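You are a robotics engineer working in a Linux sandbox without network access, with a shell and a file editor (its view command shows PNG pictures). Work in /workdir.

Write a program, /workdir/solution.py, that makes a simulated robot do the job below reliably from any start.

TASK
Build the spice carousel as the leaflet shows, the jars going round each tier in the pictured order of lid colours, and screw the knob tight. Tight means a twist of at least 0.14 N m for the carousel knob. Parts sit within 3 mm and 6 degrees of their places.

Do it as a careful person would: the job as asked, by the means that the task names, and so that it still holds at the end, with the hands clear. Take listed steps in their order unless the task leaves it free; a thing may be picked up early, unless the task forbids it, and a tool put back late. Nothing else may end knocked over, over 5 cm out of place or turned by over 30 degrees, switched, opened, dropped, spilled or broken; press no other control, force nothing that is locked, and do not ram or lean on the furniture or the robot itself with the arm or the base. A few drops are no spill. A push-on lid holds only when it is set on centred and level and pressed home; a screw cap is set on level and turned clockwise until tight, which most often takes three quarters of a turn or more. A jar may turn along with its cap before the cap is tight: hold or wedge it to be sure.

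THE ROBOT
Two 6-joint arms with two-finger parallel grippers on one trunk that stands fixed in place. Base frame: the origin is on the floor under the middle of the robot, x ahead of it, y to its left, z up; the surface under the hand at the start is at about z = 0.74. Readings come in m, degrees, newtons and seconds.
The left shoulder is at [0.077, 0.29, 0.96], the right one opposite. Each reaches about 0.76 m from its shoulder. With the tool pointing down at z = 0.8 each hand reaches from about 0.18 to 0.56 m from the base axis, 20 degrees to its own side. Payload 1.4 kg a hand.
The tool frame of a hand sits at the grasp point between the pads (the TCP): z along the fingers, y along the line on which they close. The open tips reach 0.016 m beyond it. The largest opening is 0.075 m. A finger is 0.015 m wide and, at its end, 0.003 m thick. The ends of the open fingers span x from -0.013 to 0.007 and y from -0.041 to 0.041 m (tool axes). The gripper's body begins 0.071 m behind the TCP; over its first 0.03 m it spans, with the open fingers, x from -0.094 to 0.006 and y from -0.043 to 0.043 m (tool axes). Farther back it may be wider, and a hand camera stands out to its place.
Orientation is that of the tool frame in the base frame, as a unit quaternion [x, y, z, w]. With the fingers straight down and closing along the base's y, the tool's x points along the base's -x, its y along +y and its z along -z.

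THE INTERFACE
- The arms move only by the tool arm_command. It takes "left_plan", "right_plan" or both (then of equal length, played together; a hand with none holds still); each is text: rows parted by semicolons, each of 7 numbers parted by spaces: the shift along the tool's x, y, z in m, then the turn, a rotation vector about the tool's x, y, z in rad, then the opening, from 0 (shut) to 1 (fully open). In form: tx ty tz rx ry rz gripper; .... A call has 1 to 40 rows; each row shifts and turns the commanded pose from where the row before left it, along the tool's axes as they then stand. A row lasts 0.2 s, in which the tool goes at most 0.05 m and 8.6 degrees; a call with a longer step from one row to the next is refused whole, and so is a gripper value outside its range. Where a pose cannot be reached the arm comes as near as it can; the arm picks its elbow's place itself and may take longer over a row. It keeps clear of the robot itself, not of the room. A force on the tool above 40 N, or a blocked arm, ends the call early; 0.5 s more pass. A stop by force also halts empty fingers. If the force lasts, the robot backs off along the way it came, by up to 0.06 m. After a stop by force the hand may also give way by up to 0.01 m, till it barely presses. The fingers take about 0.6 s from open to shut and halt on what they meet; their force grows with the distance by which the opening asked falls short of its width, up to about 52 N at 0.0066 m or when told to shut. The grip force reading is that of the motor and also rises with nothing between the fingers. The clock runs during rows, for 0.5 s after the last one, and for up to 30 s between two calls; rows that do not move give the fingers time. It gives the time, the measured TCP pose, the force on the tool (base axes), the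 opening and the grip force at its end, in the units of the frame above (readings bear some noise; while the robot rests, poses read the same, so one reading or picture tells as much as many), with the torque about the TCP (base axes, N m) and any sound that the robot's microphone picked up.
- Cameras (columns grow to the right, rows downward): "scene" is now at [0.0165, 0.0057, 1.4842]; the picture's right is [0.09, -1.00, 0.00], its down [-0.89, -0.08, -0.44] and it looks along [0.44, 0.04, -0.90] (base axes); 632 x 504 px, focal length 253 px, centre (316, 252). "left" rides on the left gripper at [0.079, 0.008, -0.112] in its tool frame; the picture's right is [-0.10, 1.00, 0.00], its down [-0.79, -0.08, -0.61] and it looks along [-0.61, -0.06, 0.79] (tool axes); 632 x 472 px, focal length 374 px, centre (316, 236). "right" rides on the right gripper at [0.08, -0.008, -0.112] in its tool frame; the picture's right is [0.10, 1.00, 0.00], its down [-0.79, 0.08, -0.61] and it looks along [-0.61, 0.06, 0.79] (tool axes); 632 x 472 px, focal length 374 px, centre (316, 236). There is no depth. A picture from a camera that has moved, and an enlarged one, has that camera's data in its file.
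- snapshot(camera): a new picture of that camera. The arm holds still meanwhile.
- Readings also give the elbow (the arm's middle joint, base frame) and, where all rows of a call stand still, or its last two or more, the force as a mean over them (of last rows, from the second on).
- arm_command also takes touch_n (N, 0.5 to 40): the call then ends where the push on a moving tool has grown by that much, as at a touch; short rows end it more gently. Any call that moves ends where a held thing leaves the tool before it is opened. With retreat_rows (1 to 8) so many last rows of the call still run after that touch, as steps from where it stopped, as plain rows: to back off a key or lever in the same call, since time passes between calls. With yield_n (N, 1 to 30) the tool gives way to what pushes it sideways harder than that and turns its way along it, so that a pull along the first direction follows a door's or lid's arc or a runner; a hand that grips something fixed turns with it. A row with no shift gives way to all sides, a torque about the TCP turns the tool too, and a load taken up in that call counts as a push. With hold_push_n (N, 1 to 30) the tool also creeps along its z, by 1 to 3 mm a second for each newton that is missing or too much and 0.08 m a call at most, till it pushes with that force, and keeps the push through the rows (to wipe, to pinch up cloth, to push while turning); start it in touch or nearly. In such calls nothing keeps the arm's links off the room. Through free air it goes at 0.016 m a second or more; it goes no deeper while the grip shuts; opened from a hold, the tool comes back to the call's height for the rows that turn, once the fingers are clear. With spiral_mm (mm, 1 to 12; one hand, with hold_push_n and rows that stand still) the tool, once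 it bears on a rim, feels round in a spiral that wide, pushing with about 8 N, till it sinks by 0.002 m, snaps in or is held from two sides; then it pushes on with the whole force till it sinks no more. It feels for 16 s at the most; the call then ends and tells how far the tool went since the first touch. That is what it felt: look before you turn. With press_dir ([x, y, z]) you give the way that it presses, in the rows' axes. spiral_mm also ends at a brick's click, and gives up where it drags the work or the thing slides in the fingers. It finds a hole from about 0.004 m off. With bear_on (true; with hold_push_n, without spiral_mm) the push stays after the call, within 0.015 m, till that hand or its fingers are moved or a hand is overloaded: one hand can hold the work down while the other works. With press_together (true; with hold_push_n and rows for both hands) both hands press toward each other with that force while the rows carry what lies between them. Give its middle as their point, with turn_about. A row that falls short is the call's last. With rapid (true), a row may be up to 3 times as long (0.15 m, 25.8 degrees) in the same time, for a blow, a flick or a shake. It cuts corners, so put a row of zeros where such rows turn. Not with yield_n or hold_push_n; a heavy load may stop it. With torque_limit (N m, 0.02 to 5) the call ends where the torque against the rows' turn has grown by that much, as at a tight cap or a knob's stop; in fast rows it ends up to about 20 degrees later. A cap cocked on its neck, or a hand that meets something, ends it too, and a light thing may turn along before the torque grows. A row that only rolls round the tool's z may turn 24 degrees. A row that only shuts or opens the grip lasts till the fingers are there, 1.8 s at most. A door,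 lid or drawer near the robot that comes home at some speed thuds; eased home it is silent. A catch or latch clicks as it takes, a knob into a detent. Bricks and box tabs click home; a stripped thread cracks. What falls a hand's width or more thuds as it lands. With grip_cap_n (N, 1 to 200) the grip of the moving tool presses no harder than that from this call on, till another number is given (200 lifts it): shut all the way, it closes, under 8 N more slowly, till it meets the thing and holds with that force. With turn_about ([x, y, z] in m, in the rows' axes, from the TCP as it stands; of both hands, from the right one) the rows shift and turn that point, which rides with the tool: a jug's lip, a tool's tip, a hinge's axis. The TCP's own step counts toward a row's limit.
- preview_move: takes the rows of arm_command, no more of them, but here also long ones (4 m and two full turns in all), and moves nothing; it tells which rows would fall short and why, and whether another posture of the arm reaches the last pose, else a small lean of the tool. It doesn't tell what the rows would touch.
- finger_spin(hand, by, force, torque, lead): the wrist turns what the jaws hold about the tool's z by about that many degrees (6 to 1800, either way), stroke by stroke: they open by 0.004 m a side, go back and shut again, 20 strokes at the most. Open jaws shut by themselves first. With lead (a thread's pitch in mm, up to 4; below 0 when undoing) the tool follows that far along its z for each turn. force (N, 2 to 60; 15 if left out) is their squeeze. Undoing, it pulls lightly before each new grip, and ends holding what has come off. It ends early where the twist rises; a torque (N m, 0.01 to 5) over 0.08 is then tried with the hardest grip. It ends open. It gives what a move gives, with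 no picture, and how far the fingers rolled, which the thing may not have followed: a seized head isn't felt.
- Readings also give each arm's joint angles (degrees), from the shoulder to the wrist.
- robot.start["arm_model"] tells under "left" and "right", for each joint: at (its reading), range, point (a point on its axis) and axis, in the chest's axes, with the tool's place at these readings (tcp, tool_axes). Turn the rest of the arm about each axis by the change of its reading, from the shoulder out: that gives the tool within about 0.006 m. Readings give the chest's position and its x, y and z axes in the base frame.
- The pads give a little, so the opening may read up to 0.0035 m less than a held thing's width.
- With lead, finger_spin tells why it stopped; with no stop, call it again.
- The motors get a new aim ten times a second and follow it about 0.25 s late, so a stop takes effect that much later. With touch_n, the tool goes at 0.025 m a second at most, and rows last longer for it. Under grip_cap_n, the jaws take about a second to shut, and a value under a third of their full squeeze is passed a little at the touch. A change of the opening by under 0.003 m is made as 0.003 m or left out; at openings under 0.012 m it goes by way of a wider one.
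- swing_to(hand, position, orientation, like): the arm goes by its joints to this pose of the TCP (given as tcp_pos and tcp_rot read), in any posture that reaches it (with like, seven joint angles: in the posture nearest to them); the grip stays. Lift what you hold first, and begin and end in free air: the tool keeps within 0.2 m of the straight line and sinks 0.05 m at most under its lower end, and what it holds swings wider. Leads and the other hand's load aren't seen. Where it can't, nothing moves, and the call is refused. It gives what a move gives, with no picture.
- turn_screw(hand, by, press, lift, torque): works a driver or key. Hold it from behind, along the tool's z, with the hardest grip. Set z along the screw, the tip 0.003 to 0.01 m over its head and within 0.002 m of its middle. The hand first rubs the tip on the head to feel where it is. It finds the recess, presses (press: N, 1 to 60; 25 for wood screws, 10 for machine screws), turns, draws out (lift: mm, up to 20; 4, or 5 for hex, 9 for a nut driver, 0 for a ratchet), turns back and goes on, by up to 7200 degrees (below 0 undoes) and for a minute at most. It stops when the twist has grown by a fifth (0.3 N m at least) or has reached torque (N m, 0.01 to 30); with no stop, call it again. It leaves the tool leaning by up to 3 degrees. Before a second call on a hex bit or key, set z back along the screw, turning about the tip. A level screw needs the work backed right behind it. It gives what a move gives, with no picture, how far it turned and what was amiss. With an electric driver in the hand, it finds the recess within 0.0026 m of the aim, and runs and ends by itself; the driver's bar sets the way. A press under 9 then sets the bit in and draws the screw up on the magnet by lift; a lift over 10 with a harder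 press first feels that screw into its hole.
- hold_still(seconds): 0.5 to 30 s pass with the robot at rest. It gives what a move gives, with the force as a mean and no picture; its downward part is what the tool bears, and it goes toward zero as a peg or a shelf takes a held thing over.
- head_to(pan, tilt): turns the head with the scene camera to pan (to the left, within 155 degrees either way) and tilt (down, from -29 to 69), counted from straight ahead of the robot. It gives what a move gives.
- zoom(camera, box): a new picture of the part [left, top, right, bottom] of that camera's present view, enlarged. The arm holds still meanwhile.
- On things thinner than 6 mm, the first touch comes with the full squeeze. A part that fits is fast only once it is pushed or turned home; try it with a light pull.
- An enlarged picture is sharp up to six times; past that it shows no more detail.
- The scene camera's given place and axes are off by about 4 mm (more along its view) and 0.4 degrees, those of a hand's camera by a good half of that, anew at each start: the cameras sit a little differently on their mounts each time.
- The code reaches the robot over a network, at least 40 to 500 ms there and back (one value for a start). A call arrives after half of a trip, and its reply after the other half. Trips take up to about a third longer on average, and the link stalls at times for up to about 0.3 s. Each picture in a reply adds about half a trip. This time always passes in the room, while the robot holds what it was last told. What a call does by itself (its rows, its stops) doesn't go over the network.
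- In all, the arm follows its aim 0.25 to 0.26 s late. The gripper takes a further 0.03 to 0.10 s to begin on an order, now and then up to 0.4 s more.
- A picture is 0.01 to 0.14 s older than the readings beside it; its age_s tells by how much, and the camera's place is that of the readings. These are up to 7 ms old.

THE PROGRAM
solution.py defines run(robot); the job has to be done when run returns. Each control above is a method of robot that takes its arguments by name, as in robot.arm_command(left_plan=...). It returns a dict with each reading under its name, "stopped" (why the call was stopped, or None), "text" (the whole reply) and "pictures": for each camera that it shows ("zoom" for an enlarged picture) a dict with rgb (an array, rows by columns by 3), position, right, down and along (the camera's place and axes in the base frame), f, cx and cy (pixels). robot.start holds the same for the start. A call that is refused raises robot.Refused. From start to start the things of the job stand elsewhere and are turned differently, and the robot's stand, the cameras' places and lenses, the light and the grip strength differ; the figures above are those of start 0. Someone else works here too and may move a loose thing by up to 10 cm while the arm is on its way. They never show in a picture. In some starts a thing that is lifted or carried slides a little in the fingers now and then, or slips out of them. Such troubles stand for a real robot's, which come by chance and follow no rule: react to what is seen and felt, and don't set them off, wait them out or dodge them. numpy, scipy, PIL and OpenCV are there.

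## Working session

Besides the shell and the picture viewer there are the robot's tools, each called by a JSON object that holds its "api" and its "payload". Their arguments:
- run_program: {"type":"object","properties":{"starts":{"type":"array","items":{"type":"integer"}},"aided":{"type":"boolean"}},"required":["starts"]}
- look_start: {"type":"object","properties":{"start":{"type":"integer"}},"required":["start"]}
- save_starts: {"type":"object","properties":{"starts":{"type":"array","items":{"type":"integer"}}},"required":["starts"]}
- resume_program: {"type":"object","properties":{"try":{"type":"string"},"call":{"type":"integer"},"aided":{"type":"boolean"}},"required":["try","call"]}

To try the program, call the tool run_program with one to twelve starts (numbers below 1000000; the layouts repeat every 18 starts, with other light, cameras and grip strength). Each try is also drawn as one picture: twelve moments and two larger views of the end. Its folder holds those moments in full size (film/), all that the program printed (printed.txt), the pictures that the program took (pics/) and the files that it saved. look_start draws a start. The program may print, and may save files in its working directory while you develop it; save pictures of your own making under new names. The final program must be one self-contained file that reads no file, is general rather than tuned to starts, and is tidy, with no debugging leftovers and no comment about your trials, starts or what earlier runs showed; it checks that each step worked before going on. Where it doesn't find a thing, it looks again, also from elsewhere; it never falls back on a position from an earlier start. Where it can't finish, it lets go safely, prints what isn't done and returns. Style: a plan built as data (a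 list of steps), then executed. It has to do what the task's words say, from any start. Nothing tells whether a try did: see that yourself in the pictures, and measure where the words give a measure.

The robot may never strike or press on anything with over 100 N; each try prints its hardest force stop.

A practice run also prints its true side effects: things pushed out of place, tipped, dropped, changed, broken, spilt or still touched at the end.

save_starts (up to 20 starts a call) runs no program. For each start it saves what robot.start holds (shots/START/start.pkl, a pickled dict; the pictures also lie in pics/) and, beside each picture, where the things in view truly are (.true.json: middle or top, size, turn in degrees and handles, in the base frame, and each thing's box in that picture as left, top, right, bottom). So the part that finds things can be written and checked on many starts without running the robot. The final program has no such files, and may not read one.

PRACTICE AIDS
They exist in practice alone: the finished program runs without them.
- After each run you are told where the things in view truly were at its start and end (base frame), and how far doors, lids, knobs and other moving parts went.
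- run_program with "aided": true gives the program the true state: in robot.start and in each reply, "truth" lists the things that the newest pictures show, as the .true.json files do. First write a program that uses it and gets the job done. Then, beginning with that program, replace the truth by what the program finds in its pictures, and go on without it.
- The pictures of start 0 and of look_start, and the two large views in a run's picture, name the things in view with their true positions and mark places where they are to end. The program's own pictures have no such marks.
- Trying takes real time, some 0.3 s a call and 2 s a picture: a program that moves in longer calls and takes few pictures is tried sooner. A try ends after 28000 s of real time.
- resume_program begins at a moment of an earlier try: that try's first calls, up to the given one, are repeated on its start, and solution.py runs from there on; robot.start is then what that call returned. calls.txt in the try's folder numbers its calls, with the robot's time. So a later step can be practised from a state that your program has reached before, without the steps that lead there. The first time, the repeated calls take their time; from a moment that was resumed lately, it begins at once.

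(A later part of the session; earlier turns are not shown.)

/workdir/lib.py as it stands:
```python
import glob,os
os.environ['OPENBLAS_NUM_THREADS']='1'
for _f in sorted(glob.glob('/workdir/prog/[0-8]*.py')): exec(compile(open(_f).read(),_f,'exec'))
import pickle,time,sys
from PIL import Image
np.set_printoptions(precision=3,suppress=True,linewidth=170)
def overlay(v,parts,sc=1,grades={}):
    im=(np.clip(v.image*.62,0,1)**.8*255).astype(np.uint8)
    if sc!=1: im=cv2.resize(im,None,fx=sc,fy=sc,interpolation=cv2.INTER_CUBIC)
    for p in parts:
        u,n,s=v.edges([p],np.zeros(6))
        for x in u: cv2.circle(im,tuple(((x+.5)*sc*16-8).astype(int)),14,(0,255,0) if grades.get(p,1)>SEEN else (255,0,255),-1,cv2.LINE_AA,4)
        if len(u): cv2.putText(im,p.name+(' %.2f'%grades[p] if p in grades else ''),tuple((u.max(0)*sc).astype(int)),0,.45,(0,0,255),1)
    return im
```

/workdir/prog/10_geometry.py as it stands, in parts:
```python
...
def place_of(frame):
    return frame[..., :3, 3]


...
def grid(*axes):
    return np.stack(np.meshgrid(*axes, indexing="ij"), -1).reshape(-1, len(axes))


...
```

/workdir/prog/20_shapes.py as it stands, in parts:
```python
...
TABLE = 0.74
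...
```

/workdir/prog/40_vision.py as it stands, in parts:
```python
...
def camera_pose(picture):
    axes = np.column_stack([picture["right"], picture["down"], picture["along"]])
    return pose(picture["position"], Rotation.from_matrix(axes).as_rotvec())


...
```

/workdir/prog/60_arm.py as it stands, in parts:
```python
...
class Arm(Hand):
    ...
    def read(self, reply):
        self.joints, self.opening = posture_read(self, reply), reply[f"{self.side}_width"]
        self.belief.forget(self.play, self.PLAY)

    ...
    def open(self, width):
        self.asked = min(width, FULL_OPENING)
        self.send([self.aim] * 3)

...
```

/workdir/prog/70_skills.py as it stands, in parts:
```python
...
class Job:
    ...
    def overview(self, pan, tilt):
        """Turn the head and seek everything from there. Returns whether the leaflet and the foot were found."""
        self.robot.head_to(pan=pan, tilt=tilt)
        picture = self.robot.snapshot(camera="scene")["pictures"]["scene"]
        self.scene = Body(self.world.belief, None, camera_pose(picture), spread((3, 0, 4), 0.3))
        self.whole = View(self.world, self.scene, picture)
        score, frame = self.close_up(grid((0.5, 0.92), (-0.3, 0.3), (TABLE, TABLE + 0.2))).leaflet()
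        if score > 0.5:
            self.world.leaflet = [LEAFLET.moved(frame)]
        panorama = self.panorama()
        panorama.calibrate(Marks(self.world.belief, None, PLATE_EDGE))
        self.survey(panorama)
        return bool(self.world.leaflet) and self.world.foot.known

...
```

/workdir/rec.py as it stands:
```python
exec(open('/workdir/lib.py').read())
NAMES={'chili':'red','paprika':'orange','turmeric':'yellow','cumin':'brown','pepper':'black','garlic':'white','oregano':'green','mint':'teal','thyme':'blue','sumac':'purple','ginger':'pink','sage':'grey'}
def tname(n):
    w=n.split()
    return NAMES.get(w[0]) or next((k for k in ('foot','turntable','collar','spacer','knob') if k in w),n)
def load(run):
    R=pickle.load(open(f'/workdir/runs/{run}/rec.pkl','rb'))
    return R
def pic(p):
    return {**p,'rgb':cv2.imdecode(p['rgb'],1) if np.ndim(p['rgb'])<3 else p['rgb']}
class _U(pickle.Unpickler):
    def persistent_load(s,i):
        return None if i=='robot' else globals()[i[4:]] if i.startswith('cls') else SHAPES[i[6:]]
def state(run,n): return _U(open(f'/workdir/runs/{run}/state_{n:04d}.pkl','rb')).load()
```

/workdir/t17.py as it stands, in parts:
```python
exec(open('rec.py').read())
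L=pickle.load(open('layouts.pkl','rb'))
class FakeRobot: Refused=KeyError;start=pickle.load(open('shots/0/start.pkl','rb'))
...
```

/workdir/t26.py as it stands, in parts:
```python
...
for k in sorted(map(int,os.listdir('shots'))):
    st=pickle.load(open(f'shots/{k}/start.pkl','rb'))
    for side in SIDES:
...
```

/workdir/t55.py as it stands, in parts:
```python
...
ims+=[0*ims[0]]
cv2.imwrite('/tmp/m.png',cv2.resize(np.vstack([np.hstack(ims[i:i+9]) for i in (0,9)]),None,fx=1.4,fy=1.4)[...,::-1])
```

{"api": "run_program", "payload": {"starts": [56,60,62,63,64,65,67,71,66,70], "aided": true}}

```text
start 56: the program ran to its end; ended at 650 s after 346 calls; force stops 0; side effects: sc paprika on the floor; picture: runs/024_start56/film.png
truly, at the start (base frame, m): carousel foot middle [0.514, -0.059, 0.834], turned -92.0 degrees; jar turntable middle [0.651, 0.358, 0.76], turned -13.0 degrees; brass collar middle [0.406, -0.31, 0.746], turned 32.0 degrees; jar turntable middle [0.632, -0.516, 0.76], turned 55.0 degrees; brass collar middle [0.383, -0.078, 0.746], turned 76.0 degrees; spacer tube middle [0.523, -0.185, 0.765], turned -114.0 degrees; chili jar middle [0.692, 0.194, 0.774], turned 152.0 degrees; paprika jar middle [0.644, -0.039, 0.774], turned 26.0 degrees; turmeric jar middle [0.337, 0.09, 0.774], turned 30.0 degrees; cumin jar middle [0.536, -0.25, 0.774], turned 160.0 degrees; pepper jar middle [0.661, -0.165, 0.774], turned -48.0 degrees; garlic jar middle [0.458, 0.203, 0.774], turned -99.0 degrees; oregano jar middle [0.494, -0.332, 0.774], turned -105.0 degrees; mint jar middle [0.612, 0.096, 0.774], turned -49.0 degrees; thyme jar middle [0.415, -0.435, 0.774], turned 50.0 degrees; sumac jar middle [0.445, 0.091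, 0.774], turned -126.0 degrees
truly, at the end (base frame, m): carousel foot middle [0.514, -0.059, 0.834], turned -92.0 degrees; jar turntable middle [0.651, 0.358, 0.76], turned -13.0 degrees; brass collar middle [0.406, -0.31, 0.746], turned 32.0 degrees; jar turntable middle [0.632, -0.516, 0.76], turned 55.0 degrees; brass collar middle [0.383, -0.078, 0.746], turned 76.0 degrees; spacer tube middle [0.523, -0.185, 0.765], turned -114.0 degrees; chili jar middle [0.692, 0.194, 0.774], turned 152.0 degrees; turmeric jar middle [0.337, 0.09, 0.774], turned 30.0 degrees; cumin jar middle [0.536, -0.25, 0.774], turned 160.0 degrees; pepper jar middle [0.661, -0.165, 0.774], turned -48.0 degrees; garlic jar middle [0.458, 0.203, 0.774], turned -99.0 degrees; oregano jar middle [0.494, -0.332, 0.774], turned -105.0 degrees; mint jar middle [0.612, 0.096, 0.774], turned -49.0 degrees; thyme jar middle [0.415, -0.435, 0.774], turned 50.0 degrees; sumac jar middle [0.445, 0.091, 0.774], turned -126.0 degrees; ginger jar middle [0.531, 0.077, 0.774], turned 52.0 degrees
make_room carousel: the orange part is not seen in its place
make_room carousel: not found: orange
make_room carousel: not found: orange
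make_room carousel: not found: orange
make_room carousel: not found: orange
make_room carousel: not found: orange
make_room carousel: not found: orange
make_room carousel: not found: orange
Giving up: 8 attempts failed
Not done: make_room carousel; thread collar; thread turntable; load white; load black; load brown; load yellow; load orange; load red; inspect lower tier; thread spacer; thread turntable; thread collar; thread knob; tighten knob; load grey; load pink; load purple; load blue; load teal; load green; inspect upper tier
calls 346 t 650.3 cpu 93

start 60: the program ran to its end; ended at 1405 s after 620 calls; force stops 0; side effects: none; picture: runs/024_start60/film.png
truly, at the start (base frame, m): carousel foot middle [0.38, 0.03, 0.834], turned -90.0 degrees; jar turntable middle [0.493, 0.411, 0.76], turned 178.0 degrees; brass collar middle [0.432, 0.229, 0.746], turned 176.0 degrees; jar turntable middle [0.422, -0.379, 0.76], turned -153.0 degrees; brass collar middle [0.195, -0.265, 0.746], turned -38.0 degrees; spacer tube middle [0.337, -0.095, 0.765], turned 137.0 degrees; chili jar middle [0.361, 0.247, 0.774], turned -80.0 degrees; paprika jar middle [0.249, 0.016, 0.774], turned 40.0 degrees; turmeric jar middle [0.324, 0.43, 0.774], turned -117.0 degrees; cumin jar middle [0.295, -0.182, 0.774], turned -162.0 degrees; pepper jar middle [0.245, -0.067, 0.774], turned 94.0 degrees; garlic jar middle [0.359, 0.324, 0.774], turned 130.0 degrees; oregano jar middle [0.194, -0.173, 0.774], turned 115.0 degrees; mint jar middle [0.459, 0.161, 0.774], turned -174.0 degrees; thyme jar middle [0.516, 0.011, 0.774], turned -159.0 degrees; sumac jar middle [0.189, 0.228, 0.774], turned 157.0 degrees
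truly, at the end (base frame, m): jar turntable middle [0.38, 0.03, 0.79], turned 116.0 degrees; jar turntable middle [0.381, 0.03, 0.88], turned -91.0 degrees; brass collar middle [0.381, 0.03, 0.906], turned 121.0 degrees; paprika jar middle [0.333, 0.062, 0.809], turned 59.0 degrees; turmeric jar middle [0.329, 0.005, 0.809], turned 172.0 degrees; cumin jar middle [0.376, -0.027, 0.809], turned 178.0 degrees; oregano jar middle [0.409, -0.021, 0.899], turned 35.0 degrees; mint jar middle [0.439, 0.028, 0.899], turned -164.0 degrees; thyme jar middle [0.411, 0.079, 0.899], turned -159.0 degrees; sumac jar middle [0.353, 0.08, 0.899], turned -123.0 degrees; ginger jar middle [0.325, 0.031, 0.899], turned -114.0 degrees; sage jar middle [0.352, -0.018, 0.899], turned 9.0 degrees; carousel knob middle [0.38, 0.03, 0.942], turned 155.0 degrees
tighten knob: the hand does not come to its place
The carousel is built and its knob is tight.
calls 620 t 1400.6 cpu 124

start 62: the program ran to its end; ended at 1573 s after 743 calls; force stops 0; side effects: none; picture: runs/024_start62/film.png
truly, at the start (base frame, m): carousel foot middle [0.524, 0.028, 0.834], turned -85.0 degrees; jar turntable middle [0.455, 0.476, 0.76], turned 99.0 degrees; brass collar middle [0.441, 0.257, 0.746], turned -3.0 degrees; jar turntable middle [0.594, -0.311, 0.76], turned -18.0 degrees; brass collar middle [0.271, 0.051, 0.746], turned -68.0 degrees; spacer tube middle [0.402, -0.1, 0.765], turned -65.0 degrees; chili jar middle [0.38, 0.141, 0.774], turned 161.0 degrees; paprika jar middle [0.309, -0.053, 0.774], turned -88.0 degrees; turmeric jar middle [0.458, 0.194, 0.774], turned -157.0 degrees; cumin jar middle [0.314, -0.138, 0.774], turned -11.0 degrees; pepper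 jar middle [0.62, -0.123, 0.774], turned 115.0 degrees; garlic jar middle [0.482, 0.315, 0.774], turned 103.0 degrees; oregano jar middle [0.394, -0.197, 0.774], turned 94.0 degrees; mint jar middle [0.296, 0.225, 0.774], turned -14.0 degrees; thyme jar middle [0.319, -0.329, 0.774], turned -86.0 degrees; sumac jar middle [0.543, 0.308, 0.774], turned -177.0 degrees
truly, at the end (base frame, m): carousel foot middle [0.524, 0.028, 0.834], turned -85.0 degrees; jar turntable middle [0.524, 0.027, 0.88], turned -97.0 degrees; jar turntable middle [0.524, 0.028, 0.79], turned 19.0 degrees; brass collar middle [0.524, 0.027, 0.906], turned -166.0 degrees; chili jar middle [0.505, 0.082, 0.809], turned 114.0 degrees; paprika jar middle [0.469, 0.038, 0.809], turned -76.0 degrees; turmeric jar middle [0.487, -0.015, 0.809], turned -105.0 degrees; oregano jar middle [0.558, 0.073, 0.899], turned 83.0 degrees; mint jar middle [0.501, 0.079, 0.899], turned 65.0 degrees; thyme jar middle [0.468, 0.034, 0.899], turned 1.0 degrees; sumac jar middle [0.49, -0.019, 0.899], turned -95.0 degrees; ginger jar middle [0.545, -0.025, 0.899], turned -153.0 degrees; sage jar middle [0.58, 0.021, 0.899], turned 160.0 degrees; carousel knob middle [0.524, 0.028, 0.942], turned 174.0 degrees
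tighten knob: the hand does not come to its place
The carousel is built and its knob is tight.
calls 743 t 1570.3 cpu 138

start 63: the program ran to its end; ended at 1301 s after 609 calls; force stops 0; side effects: none; picture: runs/024_start63/film.png
truly, at the start (base frame, m): carousel foot middle [0.377, -0.076, 0.834], turned -90.0 degrees; jar turntable middle [0.379, 0.358, 0.76], turned -83.0 degrees; brass collar middle [0.184, 0.061, 0.746], turned 37.0 degrees; jar turntable middle [0.383, -0.432, 0.76], turned 4.0 degrees; brass collar middle [0.323, -0.189, 0.746], turned -97.0 degrees; spacer tube middle [0.488, 0.038, 0.765], turned 76.0 degrees; chili jar middle [0.331, 0.127, 0.774], turned 5.0 degrees; paprika jar middle [0.249, -0.192, 0.774], turned 71.0 degrees; turmeric jar middle [0.346, 0.054, 0.774], turned -66.0 degrees; cumin jar middle [0.532, -0.229, 0.774], turned 19.0 degrees; pepper jar middle [0.298, -0.276, 0.774], turned 42.0 degrees; garlic jar middle [0.518, -0.089, 0.774], turned -158.0 degrees; oregano jar middle [0.229, -0.422, 0.774], turned -140.0 degrees; mint jar middle [0.204, -0.014, 0.774], turned -141.0 degrees; thyme jar middle [0.385, -0.234, 0.774], turned 174.0 degrees; sumac jar middle [0.261, 0.134, 0.774], turned 86.0 degrees
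truly, at the end (base frame, m): jar turntable middle [0.377, -0.076, 0.88], turned -140.0 degrees; brass collar middle [0.377, -0.076, 0.906], turned -134.0 degrees; jar turntable middle [0.376, -0.075, 0.79], turned 70.0 degrees; chili jar middle [0.367, -0.018, 0.809], turned 64.0 degrees; paprika jar middle [0.323, -0.055, 0.809], turned 151.0 degrees; turmeric jar middle [0.334, -0.112, 0.809], turned -116.0 degrees; oregano jar middle [0.358, -0.13, 0.899], turned 150.0 degrees; mint jar middle [0.414, -0.12, 0.899], turned 150.0 degrees; thyme jar middle [0.434, -0.065, 0.899], turned 164.0 degrees; sumac jar middle [0.398, -0.021, 0.899], turned 45.0 degrees; ginger jar middle [0.34, -0.033, 0.899], turned -74.0 degrees; sage jar middle [0.322, -0.085, 0.899], turned -159.0 degrees; carousel knob middle [0.377, -0.075, 0.942], turned -120.0 degrees
thread knob: the knob did not go onto the post
The carousel is built and its knob is tight.
calls 609 t 1297.9 cpu 125

start 64: the program ran to its end; ended at 1319 s after 634 calls; force stops 0; side effects: none; picture: runs/024_start64/film.png
truly, at the start (base frame, m): carousel foot middle [0.493, -0.137, 0.834], turned 174.0 degrees; jar turntable middle [0.564, 0.384, 0.76], turned -142.0 degrees; brass collar middle [0.285, 0.006, 0.746], turned 91.0 degrees; jar turntable middle [0.498, -0.543, 0.76], turned -25.0 degrees; brass collar middle [0.28, -0.144, 0.746], turned -86.0 degrees; spacer tube middle [0.274, -0.214, 0.765], turned 110.0 degrees; chili jar middle [0.257, 0.204, 0.774], turned -125.0 degrees; paprika jar middle [0.49, -0.264, 0.774], turned -22.0 degrees; turmeric jar middle [0.361, -0.123, 0.774], turned -47.0 degrees; cumin jar middle [0.36, -0.206, 0.774], turned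 -99.0 degrees; pepper jar middle [0.396, -0.278, 0.774], turned -111.0 degrees; garlic jar middle [0.419, 0.031, 0.774], turned -56.0 degrees; oregano jar middle [0.593, -0.37, 0.774], turned 77.0 degrees; mint jar middle [0.414, 0.11, 0.774], turned 30.0 degrees; thyme jar middle [0.367, -0.048, 0.774], turned 148.0 degrees; sumac jar middle [0.314, 0.084, 0.774], turned -40.0 degrees
truly, at the end (base frame, m): carousel foot middle [0.493, -0.137, 0.834], turned 174.0 degrees; jar turntable middle [0.493, -0.137, 0.88], turned 157.0 degrees; brass collar middle [0.493, -0.137, 0.906], turned 49.0 degrees; jar turntable middle [0.493, -0.137, 0.79], turned 19.0 degrees; chili jar middle [0.474, -0.084, 0.809], turned -115.0 degrees; paprika jar middle [0.438, -0.126, 0.809], turned 169.0 degrees; turmeric jar middle [0.457, -0.18, 0.809], turned -45.0 degrees; oregano jar middle [0.529, -0.183, 0.899], turned 57.0 degrees; mint jar middle [0.551, -0.13, 0.899], turned -30.0 degrees; thyme jar middle [0.517, -0.085, 0.899], turned 148.0 degrees; sumac jar middle [0.46, -0.092, 0.899], turned -52.0 degrees; ginger jar middle [0.437, -0.144, 0.899], turned -139.0 degrees; sage jar middle [0.472, -0.189, 0.899], turned -163.0 degrees; carousel knob middle [0.493, -0.137, 0.942], turned 131.0 degrees
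thread collar: things around the collar part have been moved
tighten knob: the knob has jammed above its collar
The carousel is built and its knob is tight.
calls 634 t 1315.7 cpu 113

start 65: the program ran to its end; ended at 912 s after 505 calls; force stops 0; side effects: none; picture: runs/024_start65/film.png
truly, at the start (base frame, m): carousel foot middle [0.382, 0.049, 0.834], turned -96.0 degrees; jar turntable middle [0.332, 0.496, 0.76], turned 22.0 degrees; brass collar middle [0.22, 0.144, 0.746], turned -33.0 degrees; jar turntable middle [0.358, -0.428, 0.76], turned -84.0 degrees; brass collar middle [0.359, 0.178, 0.746], turned 58.0 degrees; spacer tube middle [0.193, 0.094, 0.765], turned -66.0 degrees; chili jar middle [0.588, 0.223, 0.774], turned -171.0 degrees; paprika jar middle [0.502, 0.131, 0.774], turned 176.0 degrees; turmeric jar middle [0.339, 0.254, 0.774], turned -159.0 degrees; cumin jar middle [0.352, -0.226, 0.774], turned -2.0 degrees; pepper jar middle [0.442, -0.246, 0.774], turned 123.0 degrees; garlic jar middle [0.486, 0.232, 0.774], turned 125.0 degrees; oregano jar middle [0.442, -0.156, 0.774], turned 87.0 degrees; mint jar middle [0.364, -0.125, 0.774], turned 178.0 degrees; thyme jar middle [0.28, -0.085, 0.774], turned 157.0 degrees; sumac jar middle [0.284, 0.189, 0.774], turned -77.0 degrees
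truly, at the end (base frame, m): carousel foot middle [0.382, 0.049, 0.834], turned -96.0 degrees; jar turntable middle [0.382, 0.049, 0.79], turned -62.0 degrees; brass collar middle [0.22, 0.144, 0.746], turned -33.0 degrees; jar turntable middle [0.381, 0.049, 0.88], turned -6.0 degrees; turmeric jar middle [0.334, 0.078, 0.809], turned -179.0 degrees; cumin jar middle [0.331, 0.022, 0.809], turned 149.0 degrees; oregano jar middle [0.442, -0.156, 0.774], turned 87.0 degrees; mint jar middle [0.364, -0.125, 0.774], turned 178.0 degrees; thyme jar middle [0.28, -0.085, 0.774], turned 157.0 degrees; sumac jar middle [0.333, 0.465, 0.774], turned -149.0 degrees; ginger jar middle [0.515, -0.054, 0.774], turned 9.0 degrees; sage jar middle [0.508, -0.142, 0.774], turned -155.0 degrees; carousel knob middle [0.245, 0.079, 0.755], turned 158.0 degrees
thread collar: the collar part is not in the hand as it should be
thread collar: not found: purple
thread collar: not found: purple
thread collar: not found: purple
thread collar: the right arm was stopped: stopped in row 12 (left hand): the held thing left the tool; the commanded pose is now the measured one
thread collar: not found: purple
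thread collar: not found: purple
thread collar: not found: purple
Giving up: 8 attempts failed
Not done: thread collar; thread knob; tighten knob; load grey; load pink; load purple; load blue; load teal; load green; inspect upper tier
calls 505 t 912.1 cpu 130

start 67: the program ran to its end; ended at 1729 s after 777 calls; force stops 0; side effects: none; picture: runs/024_start67/film.png
truly, at the start (base frame, m): carousel foot middle [0.539, -0.075, 0.834], turned 6.0 degrees; jar turntable middle [0.598, 0.292, 0.76], turned 137.0 degrees; brass collar middle [0.378, -0.237, 0.746], turned -40.0 degrees; jar turntable middle [0.385, -0.436, 0.76], turned -96.0 degrees; brass collar middle [0.55, 0.043, 0.746], turned 160.0 degrees; spacer tube middle [0.351, 0.131, 0.765], turned -41.0 degrees; chili jar middle [0.371, 0.074, 0.774], turned -168.0 degrees; paprika jar middle [0.576, -0.401, 0.774], turned 69.0 degrees; turmeric jar middle [0.515, 0.123, 0.774], turned 153.0 degrees; cumin jar middle [0.392, -0.089, 0.774], turned -102.0 degrees; pepper jar middle [0.623, -0.326, 0.774], turned 103.0 degrees; garlic jar middle [0.304, 0.245, 0.774], turned 66.0 degrees; oregano jar middle [0.534, -0.313, 0.774], turned 99.0 degrees; mint jar middle [0.375, -0.148, 0.774], turned 0.0 degrees; thyme jar middle [0.439, -0.236, 0.774], turned -74.0 degrees; sumac jar middle [0.555, -0.23, 0.774], turned -141.0 degrees
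truly, at the end (base frame, m): carousel foot middle [0.539, -0.075, 0.834], turned 6.0 degrees; jar turntable middle [0.54, -0.075, 0.79], turned -179.0 degrees; brass collar middle [0.539, -0.076, 0.906], turned -75.0 degrees; jar turntable middle [0.539, -0.076, 0.88], turned -112.0 degrees; chili jar middle [0.541, -0.131, 0.809], turned -174.0 degrees; cumin jar middle [0.538, -0.017, 0.809], turned -80.0 degrees; pepper jar middle [0.489, -0.046, 0.809], turned 180.0 degrees; garlic jar middle [0.492, -0.105, 0.809], turned 168.0 degrees; oregano jar middle [0.487, -0.053, 0.899], turned 129.0 degrees; mint jar middle [0.495, -0.111, 0.899], turned 126.0 degrees; thyme jar middle [0.547, -0.131, 0.899], turned 22.0 degrees; sumac jar middle [0.592, -0.096, 0.899], turned 39.0 degrees; ginger jar middle [0.584, -0.04, 0.899], turned -69.0 degrees; sage jar middle [0.531, -0.019, 0.899], turned -22.0 degrees; carousel knob middle [0.539, -0.075, 0.942], turned -170.0 degrees
load white: the left arm was stopped: stopped in row 7 (left hand): the held thing left the tool; the commanded pose is now the measured one
The carousel is built and its knob is tight.
calls 777 t 1726.6 cpu 170

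start 71: the program ran to its end; ended at 1465 s after 670 calls; force stops 0; side effects: none; picture: runs/024_start71/film.png
truly, at the start (base frame, m): carousel foot middle [0.349, 0.003, 0.834], turned -88.0 degrees; jar turntable middle [0.312, 0.401, 0.76], turned 14.0 degrees; brass collar middle [0.198, -0.24, 0.746], turned -44.0 degrees; jar turntable middle [0.426, -0.442, 0.76], turned 79.0 degrees; brass collar middle [0.227, 0.035, 0.746], turned 83.0 degrees; spacer tube middle [0.479, 0.008, 0.765], turned -14.0 degrees; chili jar middle [0.285, 0.219, 0.774], turned -95.0 degrees; paprika jar middle [0.511, -0.142, 0.774], turned -65.0 degrees; turmeric jar middle [0.206, 0.137, 0.774], turned -38.0 degrees; cumin jar middle [0.329, -0.152, 0.774], turned -11.0 degrees; pepper jar middle [0.487, -0.263, 0.774], turned 120.0 degrees; garlic jar middle [0.394, 0.149, 0.774], turned 23.0 degrees; oregano jar middle [0.21, -0.059, 0.774], turned -149.0 degrees; mint jar middle [0.393, 0.233, 0.774], turned 91.0 degrees; thyme jar middle [0.408, -0.175, 0.774], turned 1.0 degrees; sumac jar middle [0.504, 0.092, 0.774], turned -4.0 degrees
truly, at the end (base frame, m): jar turntable middle [0.348, 0.003, 0.79], turned -77.0 degrees; brass collar middle [0.349, 0.002, 0.906], turned -96.0 degrees; jar turntable middle [0.349, 0.002, 0.88], turned 148.0 degrees; paprika jar middle [0.309, 0.046, 0.809], turned 16.0 degrees; turmeric jar middle [0.293, -0.01, 0.809], turned 122.0 degrees; cumin jar middle [0.333, -0.051, 0.809], turned -11.0 degrees; oregano jar middle [0.32, -0.045, 0.899], turned 122.0 degrees; mint jar middle [0.376, -0.049, 0.899], turned 21.0 degrees; thyme jar middle [0.407, 0.001, 0.899], turned -30.0 degrees;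 sumac jar middle [0.379, 0.049, 0.899], turned 46.0 degrees; ginger jar middle [0.323, 0.052, 0.899], turned -84.0 degrees; sage jar middle [0.293, 0.004, 0.899], turned -56.0 degrees; carousel knob middle [0.349, 0.003, 0.942], turned -46.0 degrees
The carousel is built and its knob is tight.
calls 670 t 1461.7 cpu 135

start 66: the program ran to its end; ended at 1697 s after 667 calls; force stops 0; side effects: none; picture: runs/024_start66/film.png
truly, at the start (base frame, m): carousel foot middle [0.426, 0.05, 0.834], turned -96.0 degrees; jar turntable middle [0.427, 0.426, 0.76], turned -76.0 degrees; brass collar middle [0.499, 0.249, 0.746], turned -95.0 degrees; jar turntable middle [0.581, -0.389, 0.76], turned 51.0 degrees; brass collar middle [0.332, -0.106, 0.746], turned 65.0 degrees; spacer tube middle [0.235, -0.131, 0.765], turned -158.0 degrees; chili jar middle [0.281, 0.17, 0.774], turned -47.0 degrees; paprika jar middle [0.564, 0.026, 0.774], turned 145.0 degrees; turmeric jar middle [0.287, 0.015, 0.774], turned 65.0 degrees; cumin jar middle [0.354, -0.324, 0.774], turned 69.0 degrees; pepper jar middle [0.389, -0.1, 0.774], turned 7.0 degrees; garlic jar middle [0.433, 0.204, 0.774], turned 42.0 degrees; oregano jar middle [0.339, -0.219, 0.774], turned -135.0 degrees; mint jar middle [0.554, 0.169, 0.774], turned 75.0 degrees; thyme jar middle [0.454, -0.078, 0.774], turned -160.0 degrees; sumac jar middle [0.44, 0.272, 0.774], turned -169.0 degrees
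truly, at the end (base frame, m): jar turntable middle [0.426, 0.05, 0.79], turned -129.0 degrees; brass collar middle [0.427, 0.05, 0.906], turned -101.0 degrees; jar turntable middle [0.427, 0.05, 0.88], turned 105.0 degrees; chili jar middle [0.382, 0.085, 0.809], turned -26.0 degrees; paprika jar middle [0.374, 0.029, 0.809], turned -155.0 degrees; turmeric jar middle [0.418, -0.006, 0.809], turned 54.0 degrees; oregano jar middle [0.412, -0.004, 0.899], turned -125.0 degrees; mint jar middle [0.467, 0.009, 0.899], turned 56.0 degrees; thyme jar middle [0.482, 0.066, 0.899], turned 49.0 degrees; sumac jar middle [0.442, 0.105, 0.899], turned 134.0 degrees; ginger jar middle [0.387, 0.089, 0.899], turned 102.0 degrees; sage jar middle [0.373, 0.036, 0.899], turned 122.0 degrees; carousel knob middle [0.426, 0.05, 0.942], turned -50.0 degrees
thread knob: the right arm was stopped: stopped in row 7 (right hand): the held thing left the tool; the commanded pose is now the measured one
load blue: the right arm was stopped: stopped in row 10 (right hand): the held thing left the tool; the commanded pose is now the measured one
The carousel is built and its knob is tight.
calls 667 t 1690.6 cpu 131

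start 70: the program ran to its end; ended at 1649 s after 626 calls; force stops 0; side effects: none; picture: runs/024_start70/film.png
truly, at the start (base frame, m): carousel foot middle [0.419, -0.069, 0.834], turned -180.0 degrees; jar turntable middle [0.472, 0.414, 0.76], turned 167.0 degrees; brass collar middle [0.243, 0.138, 0.746], turned -118.0 degrees; jar turntable middle [0.477, -0.469, 0.76], turned -12.0 degrees; brass collar middle [0.268, -0.09, 0.746], turned -130.0 degrees; spacer tube middle [0.473, 0.167, 0.765], turned -178.0 degrees; chili jar middle [0.576, 0.256, 0.774], turned -24.0 degrees; paprika jar middle [0.519, -0.21, 0.774], turned 91.0 degrees; turmeric jar middle [0.373, 0.053, 0.774], turned -116.0 degrees; cumin jar middle [0.278, -0.214, 0.774], turned -83.0 degrees; pepper jar middle [0.375, -0.286, 0.774], turned -158.0 degrees; garlic jar middle [0.567, 0.023, 0.774], turned 59.0 degrees; oregano jar middle [0.27, -0.341, 0.774], turned -62.0 degrees; mint jar middle [0.428, 0.249, 0.774], turned -132.0 degrees; thyme jar middle [0.443, -0.247, 0.774], turned -88.0 degrees; sumac jar middle [0.407, 0.164, 0.774], turned 4.0 degrees
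truly, at the end (base frame, m): jar turntable middle [0.42, -0.068, 0.88], turned 101.0 degrees; brass collar middle [0.42, -0.069, 0.906], turned -178.0 degrees; jar turntable middle [0.419, -0.068, 0.79], turned 37.0 degrees; paprika jar middle [0.384, -0.022, 0.809], turned -179.0 degrees; turmeric jar middle [0.364, -0.076, 0.809], turned -87.0 degrees; oregano jar middle [0.458, -0.113, 0.899], turned -32.0 degrees; mint jar middle [0.476, -0.058, 0.899], turned -122.0 degrees; thyme jar middle [0.44, -0.014, 0.899], turned -49.0 degrees; sumac jar middle [0.383, -0.026, 0.899], turned -71.0 degrees; ginger jar middle [0.364, -0.078, 0.899], turned 49.0 degrees; sage jar middle [0.402, -0.121, 0.899], turned 146.0 degrees; carousel knob middle [0.419, -0.069, 0.942], turned -141.0 degrees
The carousel is built and its knob is tight.
calls 626 t 1642.4 cpu 118
```

```bash
cd /workdir; d=runs/024_start56; grep -n "PRINT" $d/dev.txt | head -2; awk '/=== state/{f=1} f{print; n++} n>42{exit}' $d/dev.txt | cut -c1-260
```

```text
79:PRINT make_room carousel: the orange part is not seen in its place
146:PRINT make_room carousel: not found: orange
=== state at call 29 ('make_room', 'carousel') t=55 cpu=10
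   choice orange right cost 0.15 tilt 50 head 50 lift 90 slant 0 at [644.98 -39.18 739.99]
#30 63.3s arm_command {'right_plan': 27} F[-1.4, 0.3, -0.5] T[0.0, 0.01, 0.01] w55.1 g0 
      follow right q [ 18.37  61.24 -44.47 -60.39  23.48  18.32] err [-0.03  0.24  0.17 -0.25 -0.03 -0.18] mm [-0.02 -0.33 -3.11] fric [1.03 0.99 1.01 0.92 1.01 0.92]
#31 64.2s swing_to {'hand': 'right'} F[-4.1, -0.5, -1.7] T[0.05, -0.01, -0.03] w55.1 g0 
#32 view right: turntable 0.87 teal 0.95 red 1.00 orange 0.96 | missing []
      belief-truth foot [ 0.63 -0.36 -0.46] tilt 0.0/0 [0.514, -0.059, 0.834] -92.0 orange [ 0.98 -0.31 -0.01] tilt 0.0/0 [0.644, -0.039, 0.774] 26.0
#33 view scene: foot 0.96 pink 0.94 orange 0.98 teal 0.99 knob 0.96 spacer 1.00 purple 0.98 black 0.98 | missing []
      belief-truth foot [ 0.76 -0.41 -0.45] tilt 0.0/0 [0.514, -0.059, 0.834] -92.0 orange [ 0.85 -0.25 -0.01] tilt 0.0/0 [0.644, -0.039, 0.774] 26.0
#34 67.8s arm_command {'right_plan': 11} F[-1.9, -1.0, -0.2] T[0.02, -0.02, -0.02] w55.1 g0 
      follow right q [ 18.95  65.43 -33.73 -76.43  23.51  17.58] err [-0.04 -0.23  0.49 -0.63  0.01 -0.17] mm [ 0.52 -0.14  0.77] fric [1.03 1.   0.94 0.84 1.01 0.92]
#35 view right: orange 0.90 turntable 0.86 teal 0.96 foot 1.00 pink 0.75 red 1.00 | missing []
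      belief-truth foot [ 0.74 -0.33 -0.39] tilt 0.0/0 [0.514, -0.059, 0.834] -92.0 orange [ 0.86 -0.62 -0.06] tilt 0.0/0 [0.644, -0.039, 0.774] 26.0
#36 70.5s arm_command {'right_plan': 5, 'grip_cap_n': 30} F[-1.3, -0.6, 0.2] T[0.03, -0.04, 0.04] w38.7 g29 
#37 73.4s arm_command {'right_plan': 11} F[8.5, 2.0, 0.1] T[-0.02, 0.07, 0.01] w38.7 g29 
      follow right q [ 18.9   59.81 -40.97 -63.88  23.47  17.49] err [ 0.01 -0.19  0.47 -0.51 -0.09 -0.15] mm [0.25 0.01 0.04] fric [1.03 0.99 1.   0.9  1.01 0.92]
#38 view right: turntable 0.90 orange 0.89 teal 0.95 red 1.00 pink 0.79 | missing []
      belief-truth foot [ 0.74 -0.33 -0.39] tilt 0.0/0 [0.514, -0.059, 0.834] -92.0 orange [-0.82 -1.18  0.3 ] tilt 0.5/0 [0.644, -0.039, 0.85] 26.0
   bring cost 0.03 tilt 50 head 90 lift 90 to [260.   -36.09 740.  ]
#39 view scene: yellow 0.97 collar 0.98 | missing []
      belief-truth foot [ 0.74 -0.33 -0.39] tilt 0.0/0 [0.514, -0.059, 0.834] -92.0 orange [-0.82 -1.17  0.29] tilt 0.5/0 [0.644, -0.039, 0.85] 26.0
#40 78.9s arm_command {'right_plan': 19} F[-0.3, 0.0, -0.7] T[-0.03, 0.0, -0.01] w38.7 g29 
      follow right q [ 37.49  -4.1   49.32 -80.18  37.1   36.47] err [ 0.07 -0.17  0.14 -0.03 -0.38 -0.04] mm [ 0.14 -0.66 -0.25] fric [1.01 0.96 0.98 0.9  1.06 0.93]
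#41 79.8s swing_to {'hand': 'right'} F[-1.8, -0.4, -0.4] T[-0.04, 0.0, -0.07] w38.7 g29 
#42 view right: turntable 0.95 orange 0.85 yellow 0.97 white 0.92 purple 0.96 | missing []
      belief-truth foot [ 0.75 -0.34 -0.39] tilt 0.0/0 [0.514, -0.059, 0.834] -92.0 orange [ 0.19 -1.14 -0.55] tilt 0.3/1 [0.261, -0.035, 0.865] 65.0
#43 83.5s arm_command {'right_plan': 13} F[-1.1, 0.2, -0.6] T[-0.03, 0.03, -0.05] w38.7 g29 
      follow right q [  37.69   11.73   57.59 -104.31   37.09   36.21] err [ 0.02 -0.22 -0.1   0.17 -0.3  -0.07] mm [1.05 0.03 0.91] fric [1.01 0.99 1.   0.92 1.06 0.93]
#44 view right: orange 0.84 yellow 0.88 purple 0.91 white 0.92 | missing []
      belief-truth foot [ 0.75 -0.33 -0.39] tilt 0.0/0 [0.514, -0.059, 0.834] -92.0 orange [-0.04 -0.63 -0.73] tilt 0.3/1 [0.261, -0.035, 0.784] 65.0
#45 87.9s arm_command {'right_plan': 17, 'rapid': True} F[0.4, 0.2, -1.1] T[-0.04, -0.03, -0.02] w38.7 g29 
      settle right err [-0.22 -0.18 -0.11 -0.06 -0.07 -0.01] mm [ 2.29 -0.    1.45] bias [0. 0. 0. 0. 0. 0.]
#46 89.4s arm_command {'right_plan': 3} F[1.0, 0.6, -0.7] T[-0.02, -0.01, -0.01] w46.6 g0 
#47 92.9s arm_command {'right_plan': 14} F[0.7, 1.5, -1.0] T[-0.01, -0.03, -0.02] w46.6 g0 {'heard': 'thud, thud'}
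      follow right q [ 37.01  -3.85  49.17 -80.4   37.49  36.91] err [-0.11 -0.12  0.04 -0.18 -0.06  0.19] mm [ 1.19 -0.2   0.58] fric [1.01 0.97 1.01 0.94 1.06 0.93]
#48 view right: turntable 0.94 yellow 0.97 white 0.94 purple 0.98 orange 0.06 | missing ['orange']
      belief-truth foot [ 0.75 -0.33 -0.39] tilt 0.0/0 [0.514, -0.059, 0.834] -92.0 orange [-245.37 -313.92  754.  ] tilt 0.0/90 [0.508, 0.278, 0.02] 50.0
#49 view scene: yellow 0.95 | missing ['orange']
      belief-truth foot [ 0.75 -0.33 -0.39] tilt 0.0/0 [0.514, -0.059, 0.834] -92.0 orange [-273.37 -347.92  754.  ] tilt 0.0/90 [0.536, 0.312, 0.02] -130.0
#50 100.7s arm_command {'right_plan': 32} F[0.1, -0.3, -1.1] T[0.0, -0.01, -0.01] w46.6 g0 
      follow right q [-50.18 -11.95  11.92  -8.16   0.09   0.11] err [-0.18  0.05 -0.08 -0.16  0.09  0.11] mm [ 0.3  -1.07  0.15] fric [0.96 0.98 0.99 0.97 1.08 0.95]
#51 101.5s swing_to {'hand': 'right'} F[-0.3, -0.2, -0.1] T[0.01, 0.01, 0.07] w46.6 g0 
#52 view scene: yellow 0.97 collar 0.88 | missing ['orange']
```

View /workdir/runs/024_start56/film.png

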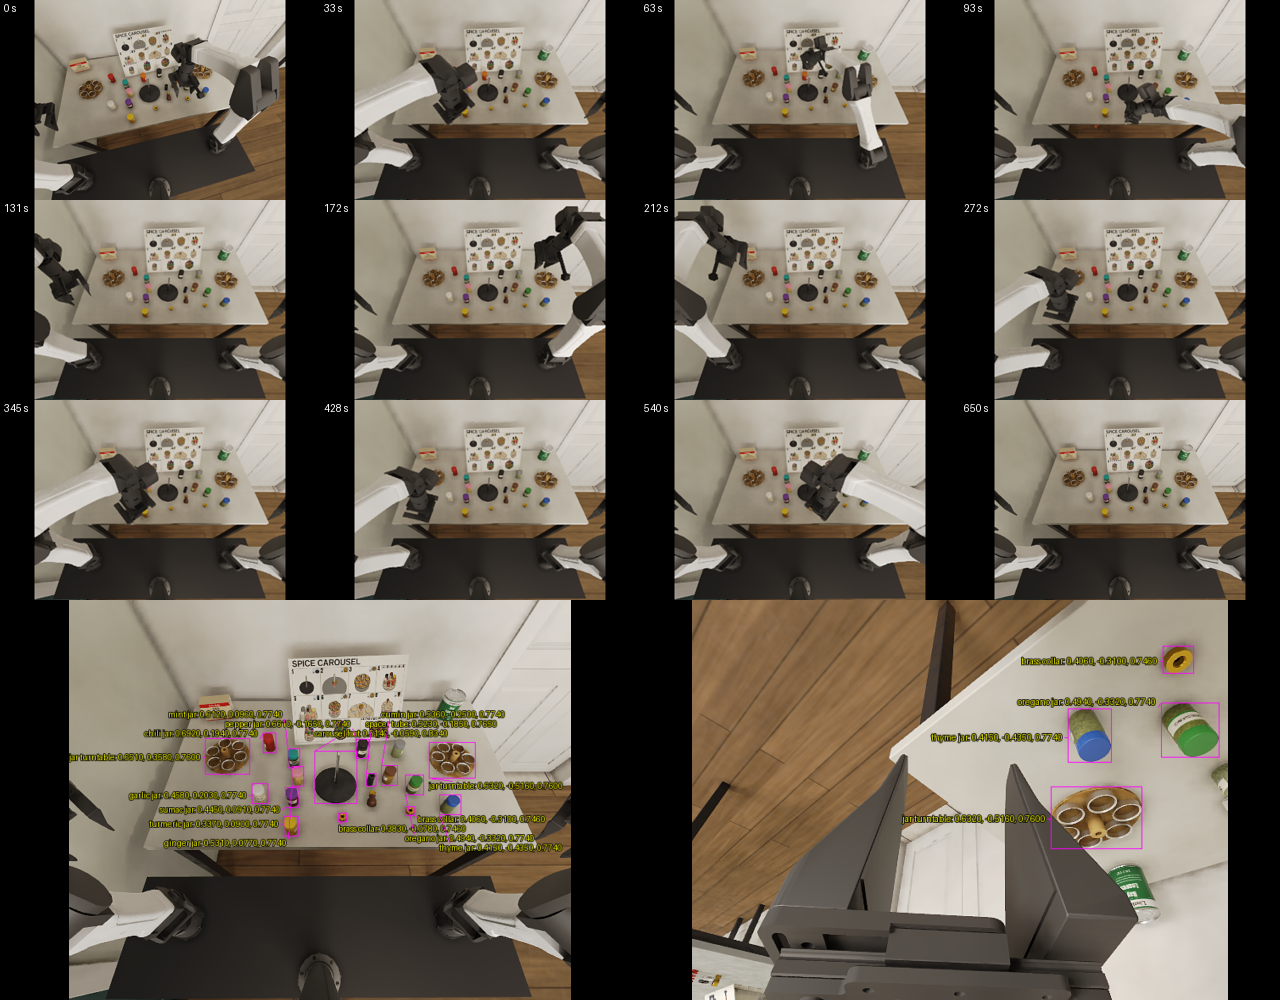

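```bash
cd /workdir; ls shots | tr '\n' ' '; cat > t60.py <<'EOF'
exec(open('rec.py').read())
L=pickle.load(open('layouts.pkl','rb'))
tiles=[]
for k in range(18):
    S=pickle.load(open(f'shots/{k}/start.pkl','rb'));p=S['pictures']['scene'];F=camera_pose(p)
    xs=np.arange(.9,.05,-.004);ys=np.arange(.8,-.8,-.004)
    P=grid(xs,ys,(TABLE,));loc=(P-place_of(F))@F[:3,:3];u=(np.array([p['cx'],p['cy']])+p['f']*loc[:,:2]/loc[:,2:]).astype(np.float32).reshape(len(xs),len(ys),2)
    im=cv2.remap(np.asarray(p['rgb']),u,None,cv2.INTER_LINEAR).copy()
    pl=np.array([place_of(T)[:2] for n,T in L[k]['parts']])
    px=lambda q:(int((.8-q[1])/.004),int((.9-q[0])/.004))
    h=pl[ConvexHull(pl).vertices]
    cv2.polylines(im,[np.array([px(q) for q in h])],True,(255,0,0),1)
    x0=max(.26,pl[:,0].min());cv2.rectangle(im,px((x0,pl[:,1].max())),px((pl[:,0].max(),pl[:,1].min())),(0,0,255),1)
    cv2.putText(im,str(k),(3,15),0,.5,(255,255,0),1);tiles.append(im)
while len(tiles)<20: tiles.append(tiles[0]*0)
Image.fromarray(np.vstack([np.hstack(tiles[i:i+4]) for i in range(0,20,4)])).save('/tmp/m.png')
EOF
python3 t60.py && echo ok
```

```text
0 1 10 11 12 13 14 15 16 17 2 25 27 3 4 43 45 5 6 7 8 9 ok
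```

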